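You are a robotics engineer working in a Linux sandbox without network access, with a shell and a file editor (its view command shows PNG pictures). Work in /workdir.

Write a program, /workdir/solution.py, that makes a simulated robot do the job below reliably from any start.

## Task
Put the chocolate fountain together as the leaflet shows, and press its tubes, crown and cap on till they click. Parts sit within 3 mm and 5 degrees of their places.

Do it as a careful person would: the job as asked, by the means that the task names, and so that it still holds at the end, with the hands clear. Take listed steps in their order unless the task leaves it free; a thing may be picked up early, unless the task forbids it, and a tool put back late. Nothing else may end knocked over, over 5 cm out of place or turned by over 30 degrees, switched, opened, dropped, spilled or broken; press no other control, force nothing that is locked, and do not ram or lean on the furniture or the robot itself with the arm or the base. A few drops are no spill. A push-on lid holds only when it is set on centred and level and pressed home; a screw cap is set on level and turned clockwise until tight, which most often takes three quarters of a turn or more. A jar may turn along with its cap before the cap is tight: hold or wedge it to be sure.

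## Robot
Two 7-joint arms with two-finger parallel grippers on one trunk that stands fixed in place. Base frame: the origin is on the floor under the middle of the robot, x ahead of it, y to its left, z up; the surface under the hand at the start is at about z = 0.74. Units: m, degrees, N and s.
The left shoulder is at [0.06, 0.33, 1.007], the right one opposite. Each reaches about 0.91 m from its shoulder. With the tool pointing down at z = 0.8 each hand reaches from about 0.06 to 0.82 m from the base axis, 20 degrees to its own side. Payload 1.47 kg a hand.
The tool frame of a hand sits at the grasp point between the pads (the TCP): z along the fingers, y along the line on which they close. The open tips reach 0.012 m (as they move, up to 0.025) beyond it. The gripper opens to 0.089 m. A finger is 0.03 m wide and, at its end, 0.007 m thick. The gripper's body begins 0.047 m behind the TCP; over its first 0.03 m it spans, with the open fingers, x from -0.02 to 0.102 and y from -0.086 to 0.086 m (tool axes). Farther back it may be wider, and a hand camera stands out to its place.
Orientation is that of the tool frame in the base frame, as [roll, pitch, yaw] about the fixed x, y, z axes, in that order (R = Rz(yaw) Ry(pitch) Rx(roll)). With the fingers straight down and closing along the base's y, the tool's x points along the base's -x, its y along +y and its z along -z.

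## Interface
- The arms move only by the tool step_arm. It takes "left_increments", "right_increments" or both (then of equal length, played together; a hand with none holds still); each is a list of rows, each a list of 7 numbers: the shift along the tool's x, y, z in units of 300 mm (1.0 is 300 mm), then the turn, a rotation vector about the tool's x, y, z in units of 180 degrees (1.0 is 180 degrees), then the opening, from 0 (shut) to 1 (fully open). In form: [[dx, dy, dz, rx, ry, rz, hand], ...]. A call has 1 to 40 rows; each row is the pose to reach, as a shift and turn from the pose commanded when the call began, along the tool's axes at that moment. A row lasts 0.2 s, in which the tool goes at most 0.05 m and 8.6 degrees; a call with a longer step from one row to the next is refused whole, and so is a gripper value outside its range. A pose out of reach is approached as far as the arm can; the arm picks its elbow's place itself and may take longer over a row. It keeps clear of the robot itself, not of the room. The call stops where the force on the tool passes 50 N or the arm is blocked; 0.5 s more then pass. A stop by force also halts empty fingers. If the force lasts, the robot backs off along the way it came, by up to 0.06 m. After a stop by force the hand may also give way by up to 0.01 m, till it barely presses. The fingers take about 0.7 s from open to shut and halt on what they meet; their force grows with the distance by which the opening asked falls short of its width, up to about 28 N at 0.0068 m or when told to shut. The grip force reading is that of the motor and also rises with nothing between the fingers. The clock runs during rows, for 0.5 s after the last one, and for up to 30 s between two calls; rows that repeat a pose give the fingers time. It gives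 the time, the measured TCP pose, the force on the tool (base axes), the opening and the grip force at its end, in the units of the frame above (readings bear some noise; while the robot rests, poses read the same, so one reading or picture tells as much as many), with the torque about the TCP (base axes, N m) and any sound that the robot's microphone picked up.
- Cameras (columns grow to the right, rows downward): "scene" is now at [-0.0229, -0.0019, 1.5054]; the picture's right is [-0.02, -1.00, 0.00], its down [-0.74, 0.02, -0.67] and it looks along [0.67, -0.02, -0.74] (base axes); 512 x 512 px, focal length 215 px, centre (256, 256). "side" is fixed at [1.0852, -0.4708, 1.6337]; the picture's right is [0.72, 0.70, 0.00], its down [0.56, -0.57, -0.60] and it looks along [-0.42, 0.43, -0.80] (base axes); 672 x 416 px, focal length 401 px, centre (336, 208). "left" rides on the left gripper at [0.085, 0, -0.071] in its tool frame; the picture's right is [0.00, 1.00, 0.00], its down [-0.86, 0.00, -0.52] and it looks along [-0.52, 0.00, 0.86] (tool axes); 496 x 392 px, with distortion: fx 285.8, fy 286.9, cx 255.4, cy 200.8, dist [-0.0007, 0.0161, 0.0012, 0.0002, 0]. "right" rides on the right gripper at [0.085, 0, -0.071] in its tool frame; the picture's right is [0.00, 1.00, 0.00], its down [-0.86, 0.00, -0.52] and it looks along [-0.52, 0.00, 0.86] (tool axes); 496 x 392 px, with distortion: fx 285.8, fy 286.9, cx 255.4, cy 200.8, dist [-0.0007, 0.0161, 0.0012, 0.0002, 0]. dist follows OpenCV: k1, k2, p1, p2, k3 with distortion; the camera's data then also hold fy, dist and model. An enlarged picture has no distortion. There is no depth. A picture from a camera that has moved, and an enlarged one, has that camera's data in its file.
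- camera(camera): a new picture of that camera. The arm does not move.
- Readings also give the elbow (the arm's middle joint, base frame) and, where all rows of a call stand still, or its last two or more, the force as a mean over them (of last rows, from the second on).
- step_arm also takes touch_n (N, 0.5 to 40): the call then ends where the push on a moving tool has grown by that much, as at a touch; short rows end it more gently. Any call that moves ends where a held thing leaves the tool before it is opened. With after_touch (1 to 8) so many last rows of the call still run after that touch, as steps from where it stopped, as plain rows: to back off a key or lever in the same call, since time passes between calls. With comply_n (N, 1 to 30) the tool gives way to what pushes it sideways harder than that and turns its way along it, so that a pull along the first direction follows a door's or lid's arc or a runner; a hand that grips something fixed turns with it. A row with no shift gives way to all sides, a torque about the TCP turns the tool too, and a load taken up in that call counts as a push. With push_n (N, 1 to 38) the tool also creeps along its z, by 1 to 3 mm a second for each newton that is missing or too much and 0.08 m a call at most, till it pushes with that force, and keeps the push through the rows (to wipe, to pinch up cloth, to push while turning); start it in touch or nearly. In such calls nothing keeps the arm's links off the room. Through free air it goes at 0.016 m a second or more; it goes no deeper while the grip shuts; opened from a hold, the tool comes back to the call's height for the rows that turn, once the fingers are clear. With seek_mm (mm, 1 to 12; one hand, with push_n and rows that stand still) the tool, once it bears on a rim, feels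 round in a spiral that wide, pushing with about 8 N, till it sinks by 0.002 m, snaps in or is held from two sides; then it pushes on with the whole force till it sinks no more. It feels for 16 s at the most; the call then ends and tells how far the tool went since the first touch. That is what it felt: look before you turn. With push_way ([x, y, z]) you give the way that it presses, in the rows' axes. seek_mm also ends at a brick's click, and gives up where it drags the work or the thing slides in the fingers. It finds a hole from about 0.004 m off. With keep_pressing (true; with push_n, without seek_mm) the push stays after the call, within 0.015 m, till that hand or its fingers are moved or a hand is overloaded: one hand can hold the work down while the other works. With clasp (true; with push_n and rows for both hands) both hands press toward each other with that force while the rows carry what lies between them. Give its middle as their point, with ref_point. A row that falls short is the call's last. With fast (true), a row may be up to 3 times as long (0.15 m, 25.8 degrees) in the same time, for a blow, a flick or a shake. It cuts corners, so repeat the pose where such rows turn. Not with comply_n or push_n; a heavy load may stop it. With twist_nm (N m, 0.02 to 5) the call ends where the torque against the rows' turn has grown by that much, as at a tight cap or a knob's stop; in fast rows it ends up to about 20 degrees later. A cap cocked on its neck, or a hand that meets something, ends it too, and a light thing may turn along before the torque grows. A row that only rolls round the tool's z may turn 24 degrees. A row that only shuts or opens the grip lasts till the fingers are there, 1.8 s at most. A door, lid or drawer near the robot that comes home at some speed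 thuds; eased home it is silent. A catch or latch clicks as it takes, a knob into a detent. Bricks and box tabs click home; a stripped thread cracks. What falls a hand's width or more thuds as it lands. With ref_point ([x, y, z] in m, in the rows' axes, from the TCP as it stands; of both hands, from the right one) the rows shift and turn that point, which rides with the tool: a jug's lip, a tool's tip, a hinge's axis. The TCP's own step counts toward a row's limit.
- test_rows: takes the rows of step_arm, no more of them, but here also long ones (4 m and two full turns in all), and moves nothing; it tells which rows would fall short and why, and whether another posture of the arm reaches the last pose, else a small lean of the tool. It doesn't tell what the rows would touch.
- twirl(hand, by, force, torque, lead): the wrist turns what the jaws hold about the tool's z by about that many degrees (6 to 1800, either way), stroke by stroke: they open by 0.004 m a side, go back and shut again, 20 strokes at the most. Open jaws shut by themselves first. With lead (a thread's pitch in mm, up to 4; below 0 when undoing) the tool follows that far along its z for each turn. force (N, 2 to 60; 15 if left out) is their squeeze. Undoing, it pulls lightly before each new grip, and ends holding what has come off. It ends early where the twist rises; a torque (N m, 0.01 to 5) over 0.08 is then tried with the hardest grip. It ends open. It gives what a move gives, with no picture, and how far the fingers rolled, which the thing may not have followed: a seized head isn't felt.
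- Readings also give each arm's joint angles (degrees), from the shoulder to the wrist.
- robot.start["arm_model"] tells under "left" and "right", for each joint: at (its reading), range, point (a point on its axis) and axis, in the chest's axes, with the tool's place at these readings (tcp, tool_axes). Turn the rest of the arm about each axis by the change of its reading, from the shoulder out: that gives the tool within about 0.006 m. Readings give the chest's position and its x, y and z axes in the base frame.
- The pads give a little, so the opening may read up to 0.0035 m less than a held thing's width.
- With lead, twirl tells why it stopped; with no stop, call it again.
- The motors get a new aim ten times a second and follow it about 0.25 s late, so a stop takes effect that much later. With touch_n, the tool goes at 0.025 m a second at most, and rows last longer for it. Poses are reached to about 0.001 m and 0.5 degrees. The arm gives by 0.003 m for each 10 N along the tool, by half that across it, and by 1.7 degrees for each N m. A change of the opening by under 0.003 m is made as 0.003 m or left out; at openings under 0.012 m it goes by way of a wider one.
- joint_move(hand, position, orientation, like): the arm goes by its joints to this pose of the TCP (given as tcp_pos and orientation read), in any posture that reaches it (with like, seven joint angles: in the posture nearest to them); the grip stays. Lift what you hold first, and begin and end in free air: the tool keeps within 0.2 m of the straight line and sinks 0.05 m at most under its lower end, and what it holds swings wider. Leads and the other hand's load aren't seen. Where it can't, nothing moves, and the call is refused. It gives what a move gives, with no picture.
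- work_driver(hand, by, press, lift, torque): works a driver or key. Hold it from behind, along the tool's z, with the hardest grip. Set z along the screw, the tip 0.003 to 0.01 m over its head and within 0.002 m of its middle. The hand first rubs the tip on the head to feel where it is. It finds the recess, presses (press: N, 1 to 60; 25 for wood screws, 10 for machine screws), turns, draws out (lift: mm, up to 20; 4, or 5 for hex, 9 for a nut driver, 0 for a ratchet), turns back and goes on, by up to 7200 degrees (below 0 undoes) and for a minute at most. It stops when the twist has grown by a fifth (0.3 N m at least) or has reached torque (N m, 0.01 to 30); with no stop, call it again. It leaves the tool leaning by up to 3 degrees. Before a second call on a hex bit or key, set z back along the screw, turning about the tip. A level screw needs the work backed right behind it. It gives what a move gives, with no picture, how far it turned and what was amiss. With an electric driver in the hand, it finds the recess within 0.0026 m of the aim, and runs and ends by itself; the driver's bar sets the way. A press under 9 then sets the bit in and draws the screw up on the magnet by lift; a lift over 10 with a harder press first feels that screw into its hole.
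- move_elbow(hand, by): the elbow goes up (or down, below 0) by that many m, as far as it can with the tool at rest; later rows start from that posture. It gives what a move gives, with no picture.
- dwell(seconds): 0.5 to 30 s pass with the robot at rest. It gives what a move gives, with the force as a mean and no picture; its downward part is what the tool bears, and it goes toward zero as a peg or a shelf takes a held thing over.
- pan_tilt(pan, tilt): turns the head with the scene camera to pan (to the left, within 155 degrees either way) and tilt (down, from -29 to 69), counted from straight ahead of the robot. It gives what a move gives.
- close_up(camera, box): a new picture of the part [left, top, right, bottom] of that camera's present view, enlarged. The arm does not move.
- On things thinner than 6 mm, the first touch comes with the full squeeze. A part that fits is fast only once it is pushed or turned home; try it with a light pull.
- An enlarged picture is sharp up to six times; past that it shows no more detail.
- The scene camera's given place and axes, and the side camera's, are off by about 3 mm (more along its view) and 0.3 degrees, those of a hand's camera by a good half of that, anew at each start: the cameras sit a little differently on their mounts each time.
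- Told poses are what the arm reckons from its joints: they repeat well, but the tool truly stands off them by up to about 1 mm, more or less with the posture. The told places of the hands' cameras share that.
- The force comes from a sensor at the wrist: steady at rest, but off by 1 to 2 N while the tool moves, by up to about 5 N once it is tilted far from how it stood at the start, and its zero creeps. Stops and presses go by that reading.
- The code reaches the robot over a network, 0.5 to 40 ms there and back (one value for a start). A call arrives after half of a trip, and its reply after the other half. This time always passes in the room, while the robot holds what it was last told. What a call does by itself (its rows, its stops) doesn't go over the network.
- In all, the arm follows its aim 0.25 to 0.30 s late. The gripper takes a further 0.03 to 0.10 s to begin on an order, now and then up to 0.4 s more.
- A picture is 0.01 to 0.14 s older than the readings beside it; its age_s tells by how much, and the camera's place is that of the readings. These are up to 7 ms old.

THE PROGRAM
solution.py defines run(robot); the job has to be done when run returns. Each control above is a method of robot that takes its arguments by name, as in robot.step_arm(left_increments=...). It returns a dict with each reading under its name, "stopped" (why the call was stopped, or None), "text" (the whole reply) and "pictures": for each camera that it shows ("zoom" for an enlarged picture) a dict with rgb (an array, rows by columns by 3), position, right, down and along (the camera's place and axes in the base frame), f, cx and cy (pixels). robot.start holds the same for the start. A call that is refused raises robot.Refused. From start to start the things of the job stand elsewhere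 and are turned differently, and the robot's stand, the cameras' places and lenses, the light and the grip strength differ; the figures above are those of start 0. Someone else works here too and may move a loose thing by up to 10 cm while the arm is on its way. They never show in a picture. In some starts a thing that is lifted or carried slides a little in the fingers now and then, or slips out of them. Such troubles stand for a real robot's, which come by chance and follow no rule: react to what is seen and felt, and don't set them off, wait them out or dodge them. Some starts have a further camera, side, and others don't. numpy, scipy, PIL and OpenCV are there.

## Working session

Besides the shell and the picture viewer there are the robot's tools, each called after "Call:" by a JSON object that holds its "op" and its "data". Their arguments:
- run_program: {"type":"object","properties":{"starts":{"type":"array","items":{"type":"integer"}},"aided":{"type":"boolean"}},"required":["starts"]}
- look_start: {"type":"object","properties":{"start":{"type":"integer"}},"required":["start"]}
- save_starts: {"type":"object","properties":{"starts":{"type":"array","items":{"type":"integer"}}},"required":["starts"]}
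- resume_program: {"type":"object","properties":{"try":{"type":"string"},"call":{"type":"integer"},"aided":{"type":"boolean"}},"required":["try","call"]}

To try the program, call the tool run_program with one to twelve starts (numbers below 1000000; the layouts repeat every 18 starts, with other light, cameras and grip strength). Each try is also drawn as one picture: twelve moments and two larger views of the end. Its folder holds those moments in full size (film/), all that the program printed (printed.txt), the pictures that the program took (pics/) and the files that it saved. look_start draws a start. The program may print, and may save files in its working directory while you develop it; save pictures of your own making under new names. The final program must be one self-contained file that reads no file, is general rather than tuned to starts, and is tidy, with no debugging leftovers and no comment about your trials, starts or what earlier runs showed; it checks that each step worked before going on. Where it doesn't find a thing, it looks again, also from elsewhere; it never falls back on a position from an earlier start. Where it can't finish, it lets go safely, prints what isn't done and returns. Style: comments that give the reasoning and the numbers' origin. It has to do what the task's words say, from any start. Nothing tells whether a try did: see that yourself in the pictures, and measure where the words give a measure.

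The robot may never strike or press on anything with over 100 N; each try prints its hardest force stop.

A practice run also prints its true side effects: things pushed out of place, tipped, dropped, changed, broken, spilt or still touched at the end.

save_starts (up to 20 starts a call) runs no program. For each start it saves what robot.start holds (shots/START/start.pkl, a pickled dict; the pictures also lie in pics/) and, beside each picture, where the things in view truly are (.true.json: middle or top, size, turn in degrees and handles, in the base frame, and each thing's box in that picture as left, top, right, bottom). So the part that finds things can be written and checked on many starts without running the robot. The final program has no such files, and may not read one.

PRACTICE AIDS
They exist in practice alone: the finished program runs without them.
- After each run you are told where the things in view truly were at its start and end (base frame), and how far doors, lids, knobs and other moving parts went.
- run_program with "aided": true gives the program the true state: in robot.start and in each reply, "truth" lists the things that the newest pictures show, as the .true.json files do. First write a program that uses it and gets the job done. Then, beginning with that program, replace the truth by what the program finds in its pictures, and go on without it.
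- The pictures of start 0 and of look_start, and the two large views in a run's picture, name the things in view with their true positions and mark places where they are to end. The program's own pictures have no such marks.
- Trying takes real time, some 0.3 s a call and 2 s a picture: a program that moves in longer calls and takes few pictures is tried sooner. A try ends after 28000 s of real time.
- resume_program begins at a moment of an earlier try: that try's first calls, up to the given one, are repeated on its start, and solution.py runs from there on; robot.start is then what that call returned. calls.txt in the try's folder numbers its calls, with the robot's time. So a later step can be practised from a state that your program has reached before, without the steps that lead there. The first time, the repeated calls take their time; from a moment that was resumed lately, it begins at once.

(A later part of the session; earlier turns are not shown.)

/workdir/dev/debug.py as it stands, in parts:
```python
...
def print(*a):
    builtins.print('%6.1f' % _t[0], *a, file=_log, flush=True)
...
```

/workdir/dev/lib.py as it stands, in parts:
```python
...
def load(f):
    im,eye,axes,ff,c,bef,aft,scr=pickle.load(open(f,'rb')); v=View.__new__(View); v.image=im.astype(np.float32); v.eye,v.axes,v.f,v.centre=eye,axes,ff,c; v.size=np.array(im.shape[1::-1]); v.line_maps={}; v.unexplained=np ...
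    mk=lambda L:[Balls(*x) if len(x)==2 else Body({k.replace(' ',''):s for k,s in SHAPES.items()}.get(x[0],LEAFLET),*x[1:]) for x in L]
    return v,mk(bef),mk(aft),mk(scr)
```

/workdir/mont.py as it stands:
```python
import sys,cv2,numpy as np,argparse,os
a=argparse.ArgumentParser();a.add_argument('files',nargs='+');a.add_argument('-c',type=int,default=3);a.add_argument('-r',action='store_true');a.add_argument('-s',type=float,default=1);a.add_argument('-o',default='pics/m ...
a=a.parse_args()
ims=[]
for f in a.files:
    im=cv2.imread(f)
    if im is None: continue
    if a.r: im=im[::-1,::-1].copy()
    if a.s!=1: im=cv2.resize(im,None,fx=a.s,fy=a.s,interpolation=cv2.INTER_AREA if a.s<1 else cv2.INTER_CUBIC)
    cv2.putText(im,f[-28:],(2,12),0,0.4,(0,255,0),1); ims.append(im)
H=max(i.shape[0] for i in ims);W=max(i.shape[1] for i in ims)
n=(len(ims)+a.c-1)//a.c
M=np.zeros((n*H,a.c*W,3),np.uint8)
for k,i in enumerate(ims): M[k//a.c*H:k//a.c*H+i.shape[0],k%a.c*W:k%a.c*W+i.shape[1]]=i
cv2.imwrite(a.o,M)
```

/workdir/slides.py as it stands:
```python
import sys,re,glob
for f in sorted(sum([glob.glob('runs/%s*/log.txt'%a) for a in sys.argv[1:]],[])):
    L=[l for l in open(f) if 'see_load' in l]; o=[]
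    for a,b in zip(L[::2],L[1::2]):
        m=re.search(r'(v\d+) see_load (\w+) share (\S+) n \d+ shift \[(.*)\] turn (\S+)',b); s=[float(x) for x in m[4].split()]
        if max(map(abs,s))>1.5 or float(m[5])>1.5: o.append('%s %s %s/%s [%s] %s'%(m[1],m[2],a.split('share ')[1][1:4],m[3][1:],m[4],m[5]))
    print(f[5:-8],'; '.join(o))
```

```bash
cd /workdir && sed -n 50,125p runs/025_start214/log.txt | cut -c1-200
```

```text
  73.5 #50 step_ l [0.0 0.0 0.0]  p [373.7 63.3 853.5] F [-0.2 0.1 -0.2] w 55.7  
  75.0 #51 step_ l [0.0 0.0 -100.0]  p [373.7 63.6 953.6] F [-0.1 0.4 -0.2] w 55.7  
  75.0   v16 see_on_fountain basin share 0.89 n 264 shift [0.0 -0.4 0.0] turn 0.1
  75.0 == pick auger
  77.1 #53 joint l dq 1  p [435.8 289.0 1061.0] F [-0.1 -0.2 -0.2] w 55.7 [-17 -26 21 126 5 73 -149] 
  78.5 #54 joint l dq 1  p [332.4 487.9 1155.5] F [-0.4 -0.2 -0.4] w 55.7 [-29 -38 -1 122 -0 85 -148] 
  79.6 #55 step_ r [0.0 0.0 0.0]  p [332.5 -487.5 1155.3] F [-0.1 0.1 0.3] w 30.1  
  81.4 #56 joint r dq 1  p [450.6 -429.6 1152.8] F [0.0 0.3 -0.1] w 30.1 [-4 -24 -5 114 -8 77 -125] 
  83.4 #57 joint r dq 1  p [549.5 -295.1 1136.1] F [-0.3 0.4 0.3] w 30.1 [20 -11 -9 107 -17 68 -109] 
  84.7 #58 joint r dq 19  p [581.6 -87.3 1113.0] F [-0.1 0.2 0.0] w 30.1 [29 2 4 99 -27 60 -91] 
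  86.0 #59 joint r dq 2  p [638.2 -54.7 907.8] F [-0.4 0.4 0.0] w 30.1 [53 32 -19 94 -44 53 -76] 
  86.0   v17 measure auger share 0.55 n 144 shift [-1.4 -0.9 0.5] turn 0.3
  87.8 #61 joint r dq 1  p [637.1 -54.4 907.8] F [0.0 0.1 -0.4] w 30.1 [55 33 -22 95 -42 52 -76] 
  90.7 #62 step_ r [0.2 0.4 59.5] {'touch_n': 5} p [669.8 -80.5 866.0] F [0.0 0.0 -0.5] w 30.1  
  90.7   v18 measure auger share 0.63 n 110 shift [0.3 -0.5 0.0] turn 0.2
  92.6 #64 step_ r [-0.2 -0.9 28.7] {'touch_n': 5} p [684.4 -94.5 846.0] F [-0.3 0.2 -0.3] w 30.1  
  93.6 #65 step_ r [0.1 0.3 12.3] {'touch_n': 5} p [690.9 -99.6 837.4] F [-0.3 0.4 0.0] w 30.1  
  95.0 #66 step_ r [0.0 0.0 0.0]  p [691.0 -99.3 836.6] F [-0.2 0.3 -0.1] w 17.3  
  96.9 #67 step_ r [-56.6 -0.4 -56.6]  p [690.6 -99.6 916.9] F [-0.2 0.3 -0.6] w 17.3  
  96.9   v19 see_load auger share 0.40 n 88 shift [-0.2 0.3 -1.5] turn 0.3
  96.9   v20 see_load auger share 0.40 n 88 shift [-0.4 0.4 -1.6] turn 0.6
  96.9 == put auger
  98.7 #69 joint r dq 1  p [571.4 35.4 1022.1] F [-0.4 0.4 -0.6] w 17.3 [44 23 4 87 -44 69 -61] 
 100.0 #70 joint r dq 1  p [377.7 70.9 964.7] F [8.3 4.5 -1.6] w 17.6 [41 26 35 94 -50 96 -43] 
 100.0   v21 see_load auger share 0.37 n 90 shift [-2.1 1.0 -3.1] turn 0.7
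 100.0   v22 see_load auger share 0.33 n 86 shift [-1.0 -0.5 2.0] turn 1.9
 100.0   v23 fountain_error base share 0.62 n 300 shift [-2.3 -0.2 1.2] turn 0.0
 101.4 #73 step_ r [1.6 -3.8 1.8]  p [375.8 70.1 965.8] F [10.7 7.2 2.7] w 17.9  
 102.4 #74 step_ r [2.7 -1.8 3.8] {'touch_n': 5} p [374.7 69.1 962.8] F [0.0 0.1 -0.5] w 17.6  stopped in row 1 (right hand): the force on the tool changed by as much as was asked; the commanded pose 
 103.2 #75 step_ r [0.7 -0.2 1.6] {'touch_n': 5} p [374.7 68.1 962.1] F [-0.4 0.3 -0.4] w 17.6  
 103.2   v24 see_load auger share 0.37 n 88 shift [0.1 1.6 -0.1] turn 0.9
 103.2   v25 see_load auger share 0.44 n 100 shift [-0.9 2.5 -19.1] turn 7.8
 103.2   v26 fountain_error base share 0.72 n 149 shift [-1.4 -1.2 0.7] turn 0.0
 104.8 #78 step_ r [24.4 -1.9 25.4] {'touch_n': 5} p [375.9 67.3 960.2] F [0.4 -0.5 0.1] w 17.6  stopped in row 1 (right hand): the force on the tool changed by as much as was asked; the commanded pos
 105.8 #79 step_ r [23.8 -2.2 23.4] {'touch_n': 5} p [375.4 67.8 960.1] F [0.4 -0.3 0.3] w 17.6  stopped in row 1 (right hand): the force on the tool changed by as much as was asked; the commanded pos
 122.9 #80 step_ r [0.0 0.0 0.0] {'push_n': 8, 'seek_mm': 4} p [375.5 67.4 959.9] F [0.5 -0.1 8.9] w 17.6  the right tool went since the first touch: [0.0003, -0.0006, -0.0002]
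 122.9   v27 see_load auger share 0.44 n 100 shift [-0.5 -0.3 -3.9] turn 0.3
 122.9   v28 see_load auger share 0.47 n 101 shift [-0.6 -0.2 -9.5] turn 2.5
 124.3 #82 step_ r [15.8 -1.4 17.4] {'touch_n': 5} p [376.0 65.9 959.7] F [0.1 0.1 -0.3] w 17.6  stopped in row 1 (right hand): the force on the tool changed by as much as was asked; the commanded pos
 141.5 #83 step_ r [0.0 0.0 0.0] {'push_n': 8, 'seek_mm': 4} p [375.4 66.2 959.4] F [1.0 0.5 6.7] w 17.6  the right tool went since the first touch: [0.0007, -0.0012, 0.0]
 141.5   v29 see_load auger share 0.48 n 102 shift [0.3 -0.1 1.2] turn 0.1
 141.5   v30 see_load auger share 0.55 n 109 shift [1.5 -1.6 -11.5] turn 0.7
 142.9 #85 step_ r [7.8 -0.8 8.0] {'touch_n': 5} p [377.1 65.4 959.8] F [0.9 -0.1 1.1] w 17.6  stopped in row 2 (right hand): the force on the tool changed by as much as was asked; the commanded pose 
 160.2 #86 step_ r [0.0 0.0 0.0] {'push_n': 8, 'seek_mm': 4} p [374.7 67.6 959.3] F [1.1 -0.2 8.4] w 17.6  the right tool went since the first touch: [-0.0005, 0.0005, -0.0002]
 160.2   v31 see_load auger share 0.55 n 109 shift [0.1 0.0 0.7] turn 0.0
 160.2   v32 see_load auger share 0.57 n 109 shift [-0.3 0.5 0.7] turn 0.5
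 161.7 #88 step_ r [6.7 -1.1 9.8] {'touch_n': 5} p [376.3 65.6 959.7] F [0.7 -0.5 -0.9] w 17.6  stopped in row 2 (right hand): the force on the tool changed by as much as was asked; the commanded pose
 178.8 #89 step_ r [0.0 0.0 0.0] {'push_n': 8, 'seek_mm': 4} p [374.3 61.8 959.9] F [1.4 -0.4 6.4] w 17.6  the right tool went since the first touch: [-0.0017, -0.004, 0.0003]
 178.8   v33 see_load auger share 0.63 n 107 shift [-0.3 0.9 0.6] turn 0.1
 178.8   v34 see_load auger share 0.63 n 107 shift [-0.7 1.5 0.8] turn 0.3
 180.2 #91 step_ r [10.2 2.2 8.5] {'touch_n': 5} p [375.9 60.3 960.0] F [0.5 0.0 0.5] w 17.6  stopped in row 1 (right hand): the force on the tool changed by as much as was asked; the commanded pose n
 197.4 #92 step_ r [0.0 0.0 0.0] {'push_n': 8, 'seek_mm': 4} p [374.1 61.7 959.7] F [-1.5 1.4 7.6] w 17.6  the right tool went since the first touch: [0.0004, 0.0003, -0.0001]
 197.4   v35 see_load auger share 0.60 n 107 shift [-0.4 0.2 0.6] turn 0.0
 197.4   v36 see_load auger share 0.62 n 107 shift [-0.7 0.6 0.7] turn 0.2
 199.2 #94 step_ r [-28.7 0.4 -34.2]  p [374.3 59.5 1000.0] F [-0.2 0.3 -0.8] w 17.6  
 200.3 #95 joint r dq 1  p [327.9 90.6 1029.7] F [0.2 0.1 -0.3] w 17.6 [46 25 36 82 -43 107 -31] 
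 201.4 #96 joint r dq 0  p [375.4 64.3 1005.5] F [-0.1 0.2 -0.5] w 17.6 [34 19 37 94 -40 92 -52] 
 201.4   v37 see_load auger share 0.58 n 110 shift [0.6 -0.3 -0.6] turn 0.1
 201.4   v38 see_load auger share 0.60 n 112 shift [0.6 -0.3 -0.7] turn 0.1
 201.4   v39 fountain_error base share 0.79 n 339 shift [1.3 1.0 0.7] turn 0.0
 202.8 #99 step_ r [2.9 -0.2 2.5]  p [374.3 65.7 1001.6] F [-0.2 0.3 -0.6] w 17.6  
 203.5 #100 step_ r [-0.2 -0.3 1.1] {'touch_n': 5} p [374.5 64.3 1000.6] F [0.0 0.3 -0.5] w 17.6  
 203.5   v40 see_load auger share 0.62 n 112 shift [-0.2 -0.2 -0.3] turn 0.0
 203.5   v41 see_load auger share 0.62 n 112 shift [-0.3 -0.1 -0.3] turn 0.2
 203.5   v42 fountain_error base share 0.71 n 152 shift [0.8 -0.2 0.8] turn 0.0
 204.9 #103 step_ r [4.0 1.3 6.3] {'touch_n': 5} p [375.8 64.7 993.2] F [0.2 0.0 -0.3] w 17.6  
 205.8 #104 step_ r [4.8 0.1 6.5] {'touch_n': 5} p [375.7 65.6 985.2] F [0.1 0.1 -0.6] w 17.6  
 208.1 #105 step_ r [20.9 -0.5 31.8] {'touch_n': 5} p [375.3 65.7 952.1] F [0.1 0.2 0.4] w 17.6  stopped in row 1 (right hand): the force on the tool changed by as much as was asked; the commanded pos
 208.1 == let_go
 209.3 #106 step_ r [0.0 0.0 0.0]  p [375.3 65.7 952.1] F [-0.1 0.0 0.1] w 29.1  
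 210.9 #107 step_ r [-0.0 -0.0 -100.0]  p [340.1 107.4 1034.2] F [0.3 0.0 -0.4] w 29.1  
 210.9   v43 see_on_fountain auger share 0.50 n 173 shift [-0.3 0.6 0.7] turn 0.4
 210.9 == pick long tube
 213.3 #109 step_ r [0.0 0.0 0.0]  p [339.7 107.5 1034.7] F [0.1 0.3 -0.2] w 62.1  
 215.2 #110 joint r dq 1  p [444.4 224.2 1001.1] F [-0.4 0.2 0.5] w 62.4 [34 31 30 77 -18 60 -26] 
 216.9 #111 joint r dq 0  p [666.2 198.2 1077.9] F [-0.4 0.1 0.2] w 62.1 [26 38 20 74 5 18 -3] 
```

```bash
cd /workdir && python3 mont.py -c 3 -s 0.5 runs/025_start214/v018*.jpg runs/025_start214/v019*.jpg runs/025_start214/v021*.jpg runs/025_start214/v025*.jpg runs/025_start214/v033*.jpg runs/025_start214/v040*.jpg
```

```text
(no output)
```

View /workdir/pics/m.png

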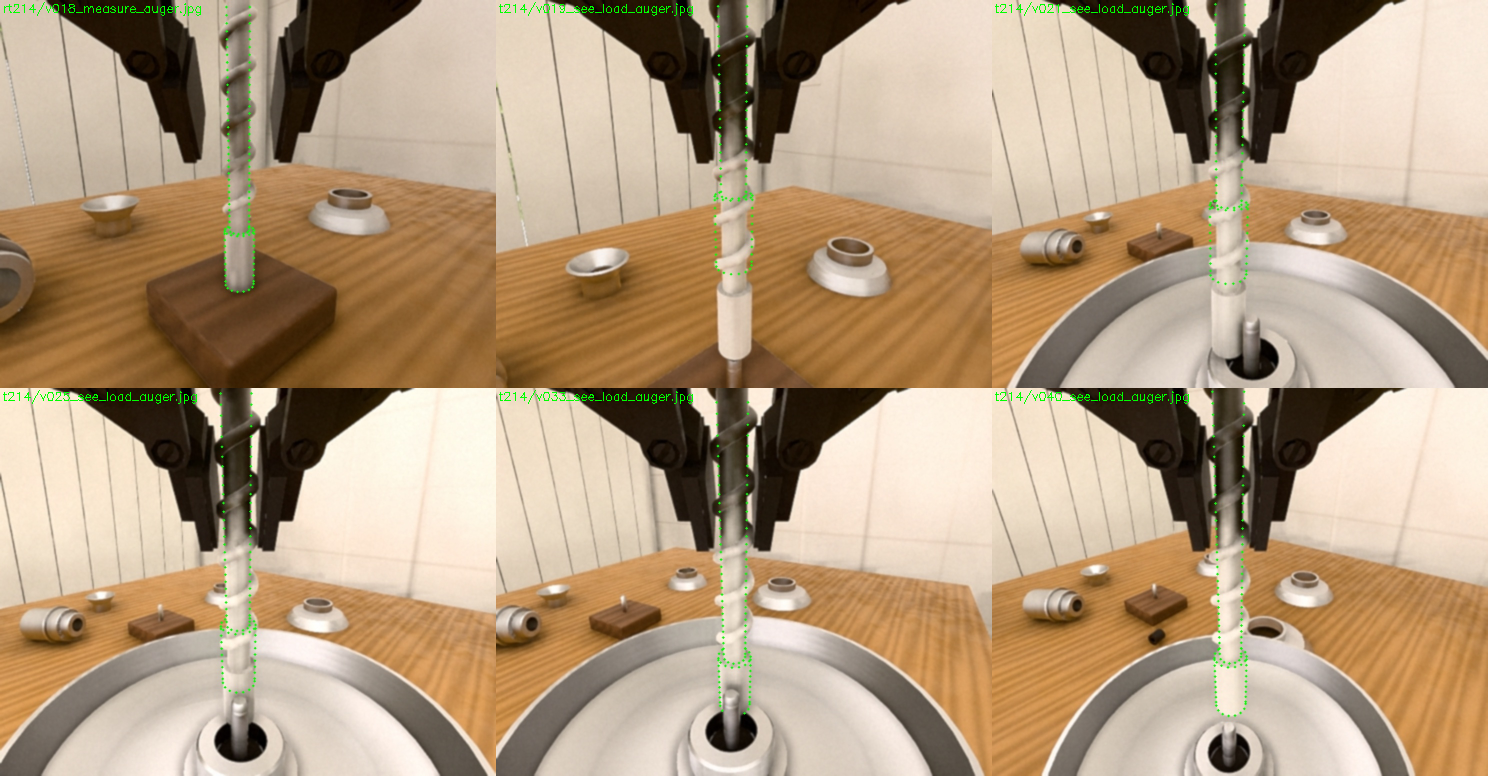

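```bash
cd /workdir && for s in 213 215 210; do echo "--- $s"; grep -n -B7 -A3 "SETBACK in \(pick\|put\|set_down\)" runs/025_start$s/log.txt | cut -c1-170; done; python3 slides.py 025 | head -30
```

```text
--- 213
403- 483.9   v114 see_load cap share 0.76 n 138 shift [-0.2 0.6 -2.8] turn 0.9
404- 483.9 == set_down
405- 485.4 #348 joint r dq 1  p [746.5 -102.1 883.2] F [-0.4 -1.0 -0.3] w 18.0 [-17 52 37 79 30 42 -100] 
406- 486.7 #349 joint r dq 0  p [610.8 -177.0 881.0] F [-0.4 -1.0 -0.1] w 18.0 [-32 31 37 108 42 52 -120] 
407- 488.0 #350 joint r dq 2  p [450.7 -236.7 851.4] F [-0.1 -0.5 -0.1] w 15.3 [-46 10 36 138 55 61 -140] 
408- 488.0   v115 see_load cap share 0.27 n 122 shift [0.3 -5.3 -0.8] turn 0.3
409- 488.0   v116 see_load cap share 0.23 n 132 shift [0.6 -7.7 -5.0] turn 13.2
410: 488.0 !! SETBACK in set_down the cap isn't seen in the hand
411- 488.6 #352 step_ r [0.0 0.0 0.0]  p [450.7 -236.8 851.3] F [0.1 -0.5 -0.2] w 0.0  stopped in row 1 (right hand): the held thing left the tool; the commanded pose is 
412- 488.6 == let_go
413- 489.8 #353 step_ r [0.0 0.0 0.0]  p [450.7 -236.7 851.3] F [0.0 -0.5 -0.4] w 11.9  
--- 215
100- 134.1 #92 step_ l [-0.1 0.4 59.7] {'touch_n': 5} p [611.0 1.6 825.2] F [-0.3 -0.2 0.4] w 62.6  
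101- 134.1   v31 measure longtube share 0.48 n 41 shift [1.3 0.1 0.3] turn 0.9
102- 135.9 #94 step_ l [-0.9 -0.4 28.4] {'touch_n': 5} p [611.7 -8.8 797.6] F [-0.6 -0.3 0.0] w 62.6  
103- 136.8 #95 step_ l [-0.1 -0.1 10.9] {'touch_n': 5} p [611.6 -12.9 787.8] F [-0.5 0.1 0.0] w 62.6  
104- 138.2 #96 step_ l [0.0 0.0 0.0]  p [611.7 -12.7 788.0] F [-0.4 0.1 0.1] w 56.4  
105- 139.5 #97 step_ l [0.0 0.0 0.0]  p [611.7 -12.7 788.0] F [-0.4 0.1 0.0] w 61.5  
106- 141.0 #98 step_ l [0.6 0.0 -99.1]  p [610.2 21.9 881.3] F [-0.4 0.1 0.2] w 61.5  
107: 141.0 !! SETBACK in pick the fingers didn't close on the long tube
108- 141.0 == look_around
109- 143.1 #99 joint l dq 1  p [600.8 242.1 942.4] F [-0.2 -0.2 -0.1] w 61.5 [-23 18 38 103 -16 62 -148] 
110- 144.4 #100 joint l dq 1  p [497.2 417.9 1066.1] F [-0.2 0.2 0.0] w 61.5 [-26 -11 19 113 -8 73 -148] 
--
121- 146.4   v32 survey; missing []
122- 146.4 == pick long tube
123- 150.1 #110 step_ l [0.0 0.0 0.0]  p [333.1 487.9 1154.7] F [0.3 0.0 0.2] w 61.5  
124- 151.6 #111 joint l dq 4  p [499.0 412.0 1079.6] F [-0.2 -0.1 0.2] w 61.5 [-19 -10 13 111 -10 75 -147] 
125- 153.6 #112 joint l dq 0  p [603.1 234.5 966.2] F [0.1 0.0 -0.1] w 61.5 [-18 16 34 100 -16 65 -148] 
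126- 155.6 #113 joint l dq 0  p [610.9 12.6 884.9] F [-0.2 -0.2 0.1] w 61.5 [-13 43 51 90 -24 54 -148] 
127- 155.6   v33 measure longtube share 0.24 n 131 shift [-3.8 -16.4 -0.3] turn 13.3
128: 155.6 !! SETBACK in pick the long tube isn't where it was
129- 155.6 == look_around
130- 159.4 #115 joint l dq 1  p [603.8 233.8 966.1] F [0.1 -0.1 0.0] w 61.5 [-19 16 35 101 -16 64 -148] 
131- 161.4 #116 joint l dq 1  p [498.7 412.3 1079.8] F [0.1 0.0 -0.1] w 61.5 [-23 -11 16 111 -8 75 -148] 
--- 210
77- 134.1   v16 measure basin share 0.88 n 260 shift [0.2 -0.2 -3.2] turn 0.2
78- 135.8 #68 step_ r [0.4 -0.3 28.3] {'touch_n': 5} p [511.5 147.0 784.1] F [0.2 0.1 -0.3] w 54.7  
79- 136.8 #69 step_ r [-0.0 -0.2 11.6] {'touch_n': 5} p [511.5 147.1 773.0] F [0.2 0.2 -0.4] w 54.7  
80- 138.1 #70 step_ r [0.0 0.0 0.0]  p [511.3 146.8 773.6] F [0.1 -0.4 -0.5] w 42.8  
81- 139.4 #71 step_ r [-0.1 0.1 -80.0]  p [511.0 147.0 823.3] F [0.0 0.3 -0.4] w 4.1  stopped in row 5 (right hand): the held thing left the tool; the commanded pose is n
82- 139.4   v17 see_load basin share 0.08 n 157 shift [2.7 3.1 -2.9] turn 0.3
83- 139.4   v18 see_load basin share 0.20 n 172 shift [9.3 6.5 -12.1] turn 9.5
84: 139.4 !! SETBACK in pick the basin isn't seen in the hand
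85- 141.1 #73 step_ r [0.0 0.0 0.0]  p [510.9 146.8 823.1] F [0.3 0.7 -0.4] w 0.0  
86- 141.1 == let_go
87- 142.2 #74 step_ r [0.0 0.0 0.0]  p [510.9 146.8 823.0] F [0.2 0.7 -0.5] w 11.9  
025_start204 v11 basin .77/.77 [-0.0 0.3 -4.9] 0.2; v22 auger .59/.62 [1.9 1.2 0.4] 1.0; v33 longtube .77/.80 [-1.2 -1.1 2.3] 0.9; v46 largetier .30/.72 [0.0 0.3 -2.0] 2.2; v89 smalltier .78/.78 [-0.2 -0.0 2.3] 0.1; v113 cap .56/.56 [-0.4 0.3 -3.6] 1.1; v119 cap .78/.76 [0.1 0.5 1.6] 1.2
025_start206 v25 auger .55/.54 [2.0 2.7 -0.5] 1.2; v38 longtube .41/.71 [0.3 0.6 -0.2] 2.9; v49 largetier .13/.82 [0.7 1.6 -9.7] 2.3; v86 shorttube .87/.87 [-1.6 -0.4 0.4] 0.2
025_start208 
025_start210 v12 longtube .77/.77 [1.0 -0.4 -3.4] 0.2; v18 basin .08/.20 [9.3 6.5 -12.1] 9.5; v23 basin .81/.82 [-0.2 -0.1 -3.7] 0.2; v34 auger .66/.67 [0.6 0.7 -1.8] 0.5; v45 longtube .74/.73 [-0.4 0.8 -4.4] 0.3; v69 mediumtube .43/.71 [-0.2 0.2 -0.1] 2.7; v78 mediumtier .80/.82 [0.2 -0.5 -1.7] 0.4; v101 smalltier .79/.79 [0.2 -0.1 -2.3] 0.4; v103 smalltier .78/.78 [0.0 -1.9 -0.0] 1.1; v112 crown .84/.84 [0.0 -0.2 -1.9] 0.3; v125 cap .75/.75 [0.4 0.0 -3.6] 0.2
025_start211 v83 shorttube .85/.85 [-0.3 0.5 -6.2] 1.1
025_start212 v20 auger .63/.62 [0.6 -1.5 0.4] 1.7; v22 auger .62/.59 [0.8 -2.3 -0.1] 0.9; v25 auger .61/.61 [0.5 -1.7 0.1] 0.7
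025_start213 v106 crown .53/.83 [1.3 -0.1 0.7] 4.0; v114 cap .74/.76 [-0.2 0.6 -2.8] 0.9; v116 cap .27/.23 [0.6 -7.7 -5.0] 13.2
025_start214 v20 auger .40/.40 [-0.4 0.4 -1.6] 0.6; v22 auger .37/.33 [-1.0 -0.5 2.0] 1.9; v25 auger .37/.44 [-0.9 2.5 -19.1] 7.8; v28 auger .44/.47 [-0.6 -0.2 -9.5] 2.5; v30 auger .48/.55 [1.5 -1.6 -11.5] 0.7
025_start215 v48 longtube .69/.69 [0.2 -0.2 -1.9] 0.2
```

```bash
cd /workdir && sed -n 88,160p runs/025_start215/log.txt | grep -v joint | cut -c1-150; python3 mont.py -c 3 -s 0.5 runs/025_start215/v02[6-9]*.jpg runs/025_start215/v03[013]*.jpg runs/025_start215/v03[5-6]_m*.jpg
```

```text
 124.6 #85 step_ l [0.0 0.0 0.0]  p [333.3 488.1 1155.1] F [0.2 0.0 0.1] w 62.6  
 129.2   v28 measure longtube share 0.68 n 195 shift [-0.3 -0.1 0.6] turn 0.2
 129.2   v29 measure stand share 0.36 n 98 shift [-0.7 2.5 1.4] turn 0.3
 129.2   v30 measure shorttube share 0.53 n 216 shift [-0.5 -1.0 0.3] turn 0.2
 134.1 #92 step_ l [-0.1 0.4 59.7] {'touch_n': 5} p [611.0 1.6 825.2] F [-0.3 -0.2 0.4] w 62.6  
 134.1   v31 measure longtube share 0.48 n 41 shift [1.3 0.1 0.3] turn 0.9
 135.9 #94 step_ l [-0.9 -0.4 28.4] {'touch_n': 5} p [611.7 -8.8 797.6] F [-0.6 -0.3 0.0] w 62.6  
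 136.8 #95 step_ l [-0.1 -0.1 10.9] {'touch_n': 5} p [611.6 -12.9 787.8] F [-0.5 0.1 0.0] w 62.6  
 138.2 #96 step_ l [0.0 0.0 0.0]  p [611.7 -12.7 788.0] F [-0.4 0.1 0.1] w 56.4  
 139.5 #97 step_ l [0.0 0.0 0.0]  p [611.7 -12.7 788.0] F [-0.4 0.1 0.0] w 61.5  
 141.0 #98 step_ l [0.6 0.0 -99.1]  p [610.2 21.9 881.3] F [-0.4 0.1 0.2] w 61.5  
 141.0 !! SETBACK in pick the fingers didn't close on the long tube
 141.0 == look_around
 146.4   v0 fountain_error base share 0.77 n 366 shift [0.0 0.4 0.9] turn 0.0
 146.4   v0 survey largetier share 0.94 n 205 shift [-0.3 0.1 -0.1] turn 0.1
 146.4   v0 survey mediumtier share 0.92 n 201 shift [-0.2 0.2 -0.2] turn 0.1
 146.4   v0 survey smalltier share 0.90 n 195 shift [-0.4 0.1 -0.1] turn 0.1
 146.4   v0 survey stand share 0.73 n 105 shift [-0.7 0.1 -0.4] turn 0.3
 146.4   v0 survey mediumtube share 0.76 n 279 shift [-0.4 -0.2 0.0] turn 0.1
 146.4   v0 survey shorttube share 0.71 n 263 shift [0.1 0.9 0.1] turn 0.3
 146.4   v0 survey crown share 0.79 n 228 shift [-0.4 0.2 -0.0] turn 0.0
 146.4   v0 survey cap share 0.55 n 126 shift [-0.6 -0.3 -0.2] turn 1.3
 146.4   v32 survey; missing []
 146.4 == pick long tube
 150.1 #110 step_ l [0.0 0.0 0.0]  p [333.1 487.9 1154.7] F [0.3 0.0 0.2] w 61.5  
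 155.6   v33 measure longtube share 0.24 n 131 shift [-3.8 -16.4 -0.3] turn 13.3
 155.6 !! SETBACK in pick the long tube isn't where it was
 155.6 == look_around
 162.7   v0 fountain_error base share 0.76 n 366 shift [-0.1 0.4 1.0] turn 0.0
 162.7   v0 see_on_fountain longtube share 0.05 n 247 shift [-0.2 -0.2 -4.2] turn 0.3
 162.7   v0 see_on_fountain longtube share 0.17 n 251 shift [-4.9 7.9 16.0] turn 19.8
 162.7   v0 survey largetier share 0.95 n 206 shift [-0.3 -0.0 -0.0] turn 0.1
 162.7   v0 survey mediumtier share 0.92 n 201 shift [-0.2 0.1 -0.2] turn 0.1
 162.7   v0 survey smalltier share 0.91 n 195 shift [-0.4 0.1 -0.1] turn 0.1
 162.7   v0 survey stand share 0.70 n 105 shift [-0.9 0.1 -0.4] turn 0.3
 162.7   v0 survey mediumtube share 0.76 n 279 shift [-0.5 -0.3 0.1] turn 0.0
 162.7   v0 survey shorttube share 0.70 n 263 shift [0.1 0.9 0.0] turn 0.0
 162.7   v0 survey crown share 0.79 n 228 shift [-0.4 0.1 -0.0] turn 0.0
 162.7   v0 survey cap share 0.53 n 126 shift [-0.6 -0.2 -0.2] turn 1.2
 162.7   v34 survey; missing ['long tube']
 172.5 #126 step_ l [0.0 0.0 0.0]  p [333.1 488.2 1154.5] F [0.4 0.0 0.0] w 88.7  
 178.4   v0 fountain_error base share 0.70 n 77 shift [-3.8 1.9 -1.0] turn 0.0
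 178.4   v0 see_on_fountain longtube share 0.00 n 10 shift [0.0 0.0 0.0] turn 0.0
 178.4   v0 see_on_fountain longtube share 0.20 n 54 shift [-5.1 23.3 -10.4] turn 63.1
 178.4   v0 survey stand share 0.65 n 129 shift [-3.8 2.1 0.4] turn 0.1
 178.4   v0 survey mediumtube share 0.56 n 205 shift [-3.4 -1.7 0.4] turn 0.8
 178.4   v0 survey shorttube share 0.60 n 259 shift [-3.3 1.0 0.0] turn 0.5
 178.4   v0 survey cap share 0.40 n 161 shift [-3.2 -0.5 -0.1] turn 1.1
 178.4   v35 survey; missing ['long tube']
 186.8 #136 step_ r [0.0 0.0 0.0]  p [333.0 -486.9 1155.2] F [0.3 0.0 0.0] w 88.7  [ WARN:0@0.055] global loadsave.cpp:275 findDecoder imread_('runs/025_start215/v03[5-6]_m*.jpg'): can't open/read file: check file path/integrity
```

View /workdir/pics/m.png

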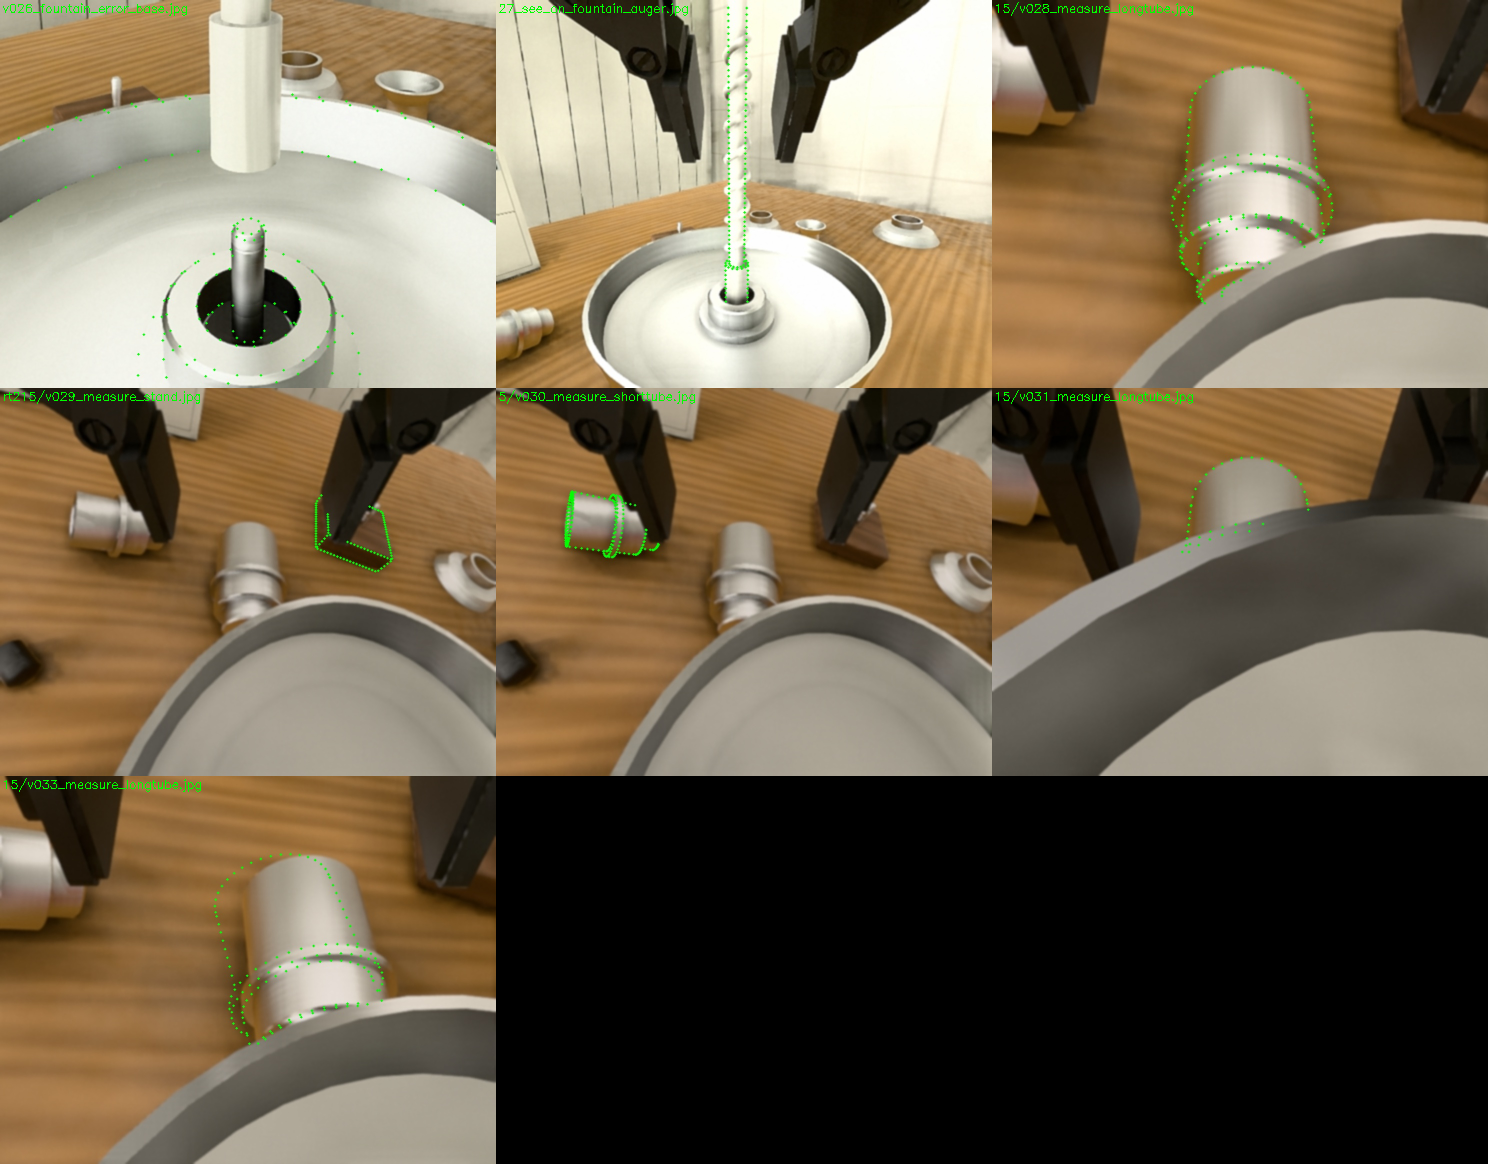

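```bash
cd /workdir && cat picat.py; ls runs/025_start215/pics | head -5; ls runs/025_start215/pics | wc -l; cat runs/025_start215/printed.txt | head; ls runs/025_start215 | grep -v "^v"
```

```text
"""python3 picat.py 019_206 CALL...: the first picture that the hand took after that call."""
import sys,glob,json,pickle,numpy as np
from scipy.spatial.transform import Rotation as Ro
d='runs/%s_start%s/'%tuple(sys.argv[1].split('_')); f=open(d+'calls.pkl','rb'); C={}
try:
    while 1: c=pickle.load(f); C[c[0]]=c
except EOFError: pass
J=[(j,np.array(json.load(open(j))['position'])) for j in sorted(glob.glob(d+'pics/*zoom.json'))]
for n in sys.argv[2:]:
    c=C[int(n)]; eye=np.array(c[5])+Ro.from_euler('xyz',c[6],degrees=True).apply([.085,0,-.071])
    print(min(J,key=lambda j:round(np.linalg.norm(j[1]-eye),3))[0].replace('.json','.png'))
000_left.json
000_left.png
000_right.json
000_right.png
000_scene.json
278
t 606 cpu 135 clicks 5 seeks 1 !! pick the fingers didn't close on the long tube; !! pick the long tube isn't where it was; The fountain is together.
calls.pkl
calls.txt
film
film.png
log.txt
pics
printed.txt
solution.py
states.pkl
```

```bash
cd /workdir && python3 - <<'E'
import glob,json,numpy as np
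for j in sorted(glob.glob('runs/025_start215/pics/*.json')):
    d=json.load(open(j)); n=int(j.split('/')[-1][:3])
    if 30<n<52: print(j.split('/')[-1], np.round(d['position'],3))
E
sed -n 160,200p runs/025_start215/log.txt | grep -v "joint\|survey [a-z]" | cut -c1-150; grep -n -B8 -A6 seek_mm runs/025_start215/log.txt | cut -c1-150;  grep -n -B8 -A6 seek_mm runs/025_start213/log.txt | cut -c1-150
```

```text
035_zoom.json [0.458 0.237 0.945]
039_zoom.json [0.458 0.236 0.884]
045_zoom.json [0.458 0.236 0.925]
047_zoom.json [ 0.392 -0.01   0.993]
048_zoom.json [-0.025 -0.     1.502]
 190.8   v0 fountain_error base share 0.82 n 112 shift [-1.5 0.9 -0.5] turn 0.0
 190.8   v0 see_on_fountain longtube share 0.00 n 0 shift [0.5 0.0 -1.5] turn 1.4
 190.8   v0 see_on_fountain longtube share 0.00 n 4 shift [0.0 0.0 0.0] turn 0.0
 190.8   v36 survey; missing []
 190.8 == pick long tube
 222.8 #143 step_ r [0.0 0.0 0.0]  p [719.8 -140.2 1120.2] F [0.0 0.3 -0.1] w 61.9  
 223.9   v37 measure longtube share 0.83 n 248 shift [-0.0 0.7 -1.0] turn 0.2
 223.9   v38 measure stand share 0.00 n 6 shift [0.0 0.0 0.0] turn 0.0
 223.9   v39 measure shorttube share 0.71 n 246 shift [-1.9 0.7 -0.7] turn 0.1
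 227.9 #148 step_ r [-0.2 -0.5 59.7] {'touch_n': 5} p [610.2 -42.4 826.1] F [-0.1 0.2 -0.2] w 61.9  
 227.9   v40 measure longtube share 0.85 n 230 shift [-0.0 -0.0 -0.4] turn 0.2
 229.8 #150 step_ r [0.3 0.3 29.0] {'touch_n': 5} p [608.0 -42.7 796.7] F [0.0 0.2 -0.1] w 61.9  
 230.8 #151 step_ r [0.1 -0.1 11.6] {'touch_n': 5} p [607.1 -41.9 785.4] F [0.2 0.1 -0.3] w 61.9  
 232.1 #152 step_ r [0.0 0.0 0.0]  p [607.1 -41.9 785.2] F [0.4 0.0 -0.2] w 48.3  
 234.0 #153 step_ r [-6.8 0.1 -79.7]  p [606.8 -41.6 865.0] F [0.0 0.0 -1.4] w 48.3  
 234.0   v41 see_load longtube share 0.82 n 208 shift [0.0 -0.4 -1.4] turn 0.5
 234.0   v42 see_load longtube share 0.82 n 208 shift [0.0 -0.4 -1.4] turn 0.5
 234.0 == set_down
 236.7   v43 see_load longtube share 0.86 n 208 shift [0.2 0.2 -0.3] turn 0.0
 236.7   v44 see_load longtube share 0.86 n 208 shift [0.2 0.2 -0.3] turn 0.0
 241.1 #158 step_ r [6.2 -0.2 85.8] {'touch_n': 3} p [429.7 205.5 785.3] F [0.3 0.4 -0.2] w 48.3  stopped in row 3 (right hand): the force on the tool
 241.1 == let_go
 242.2 #159 step_ r [0.0 0.0 0.0]  p [429.6 205.5 785.3] F [0.1 0.0 -0.2] w 60.9  
 244.0 #160 step_ r [0.0 -0.0 -100.0]  p [437.8 205.6 884.7] F [0.0 -0.1 -0.6] w 60.9  
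 244.0 == pick long tube
 245.6 #161 step_ r [0.0 0.0 0.0]  p [438.1 205.4 884.5] F [0.0 -0.1 -0.3] w 60.9  
 248.0   v45 measure longtube share 0.76 n 256 shift [-0.4 0.2 -1.9] turn 0.4
 251.8 #166 step_ r [-0.4 -0.0 59.9] {'touch_n': 5} p [397.0 204.7 812.6] F [0.0 0.3 -0.1] w 60.9  
377- 444.0 #314 step_ r [84.0 -0.3 1.5] {'touch_n': 5} p [485.8 -41.3 1036.6] F [0.4 0.2 -0.4] w 36.7  
378- 444.0   v97 see_load shorttube share 0.84 n 201 shift [-0.1 -0.1 -0.3] turn 0.0
379- 444.0   v98 see_load shorttube share 0.84 n 201 shift [-0.1 -0.1 -0.3] turn 0.0
380- 444.0   v99 fountain_error base share 0.64 n 112 shift [-2.2 2.6 1.6] turn 0.0
381- 445.3 #317 step_ r [7.9 0.3 3.6] {'touch_n': 5} p [483.9 -38.4 1028.1] F [1.3 -1.2 0.0] w 36.7  
382- 446.1 #318 step_ r [7.4 0.1 0.0] {'touch_n': 5} p [484.1 -38.8 1021.1] F [0.6 -0.4 -0.5] w 36.7  
383- 447.2 #319 step_ r [22.4 0.1 0.6] {'touch_n': 5} p [483.9 -38.7 1017.3] F [0.5 -0.5 0.2] w 36.7  stopped in row 1 (right hand): the force on the 
384- 448.2 #320 step_ r [18.6 -0.0 0.4] {'touch_n': 5} p [484.0 -38.3 1017.0] F [0.3 -0.1 -0.3] w 36.4  stopped in row 1 (right hand): the force on th
385: 453.4 #321 step_ r [0.0 0.0 0.0] {'push_n': 8, 'seek_mm': 4} p [485.3 -41.8 1004.0] F [0.3 0.1 1.3] w 36.7  the right tool went since the first t
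386- 453.4   v100 see_load shorttube share 0.48 n 144 shift [0.2 -0.5 0.9] turn 0.5
387- 453.4   v101 see_load shorttube share 0.57 n 143 shift [0.2 -0.5 0.6] turn 1.4
388- 453.4 == press
389- 454.8 #323 step_ r [2.0 0.0 -0.0]  p [485.3 -41.8 1003.9] F [0.2 -0.4 4.7] w 36.7  
390- 455.9 #324 step_ r [2.0 0.1 -0.1]  p [485.5 -41.7 1003.8] F [-0.2 -1.8 9.1] w 36.7  
391- 457.0 #325 step_ r [2.0 0.3 -0.3]  p [485.6 -41.7 1003.7] F [-0.8 -2.9 13.4] w 36.7  
161- 206.4 #144 step_ r [143.0 1.2 107.4] {'touch_n': 5} p [467.8 7.1 947.5] F [0.3 -0.1 -1.1] w 58.1  
162- 206.4   v46 see_load largetier share 0.80 n 84 shift [0.3 -0.2 -0.2] turn 0.1
163- 206.4   v47 see_load largetier share 0.80 n 84 shift [0.3 -0.3 -0.2] turn 0.2
164- 206.4   v48 fountain_error base share 0.65 n 18 shift [-2.1 2.1 0.6] turn 0.0
165- 207.8 #147 step_ r [6.0 -0.7 5.9] {'touch_n': 5} p [468.1 8.5 938.9] F [-0.1 -0.4 -1.0] w 58.1  
166- 208.6 #148 step_ r [6.2 0.3 4.7] {'touch_n': 5} p [468.2 8.2 930.5] F [-0.1 -0.6 -1.1] w 58.1  
167- 209.7 #149 step_ r [20.1 0.4 15.5] {'touch_n': 5} p [468.5 8.1 928.6] F [0.3 -0.5 0.2] w 58.1  stopped in row 1 (right hand): the force on the to
168- 210.7 #150 step_ r [18.4 0.6 14.6] {'touch_n': 5} p [468.4 8.1 928.3] F [0.0 -0.5 0.1] w 58.1  stopped in row 1 (right hand): the force on the to
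169: 215.7 #151 step_ r [0.0 0.0 0.0] {'push_n': 8, 'seek_mm': 4} p [467.2 10.6 910.4] F [-0.1 -0.8 0.7] w 58.1  the right tool went since the first t
170- 215.7   v49 see_load largetier share 0.78 n 84 shift [0.3 -0.3 0.6] turn 0.2
171- 215.7   v50 see_load largetier share 0.78 n 84 shift [0.3 -0.3 0.6] turn 0.2
172- 215.7 == let_go
173- 217.2 #153 step_ r [0.0 0.0 0.0]  p [467.2 10.6 910.4] F [0.0 -0.6 0.2] w 70.4  
174- 218.9 #154 step_ r [-0.0 -0.0 -100.0]  p [507.2 -59.0 970.8] F [0.1 -0.5 0.2] w 70.4  
175- 218.9   v51 see_on_fountain largetier share 0.87 n 124 shift [-1.4 2.2 2.2] turn 0.4
```

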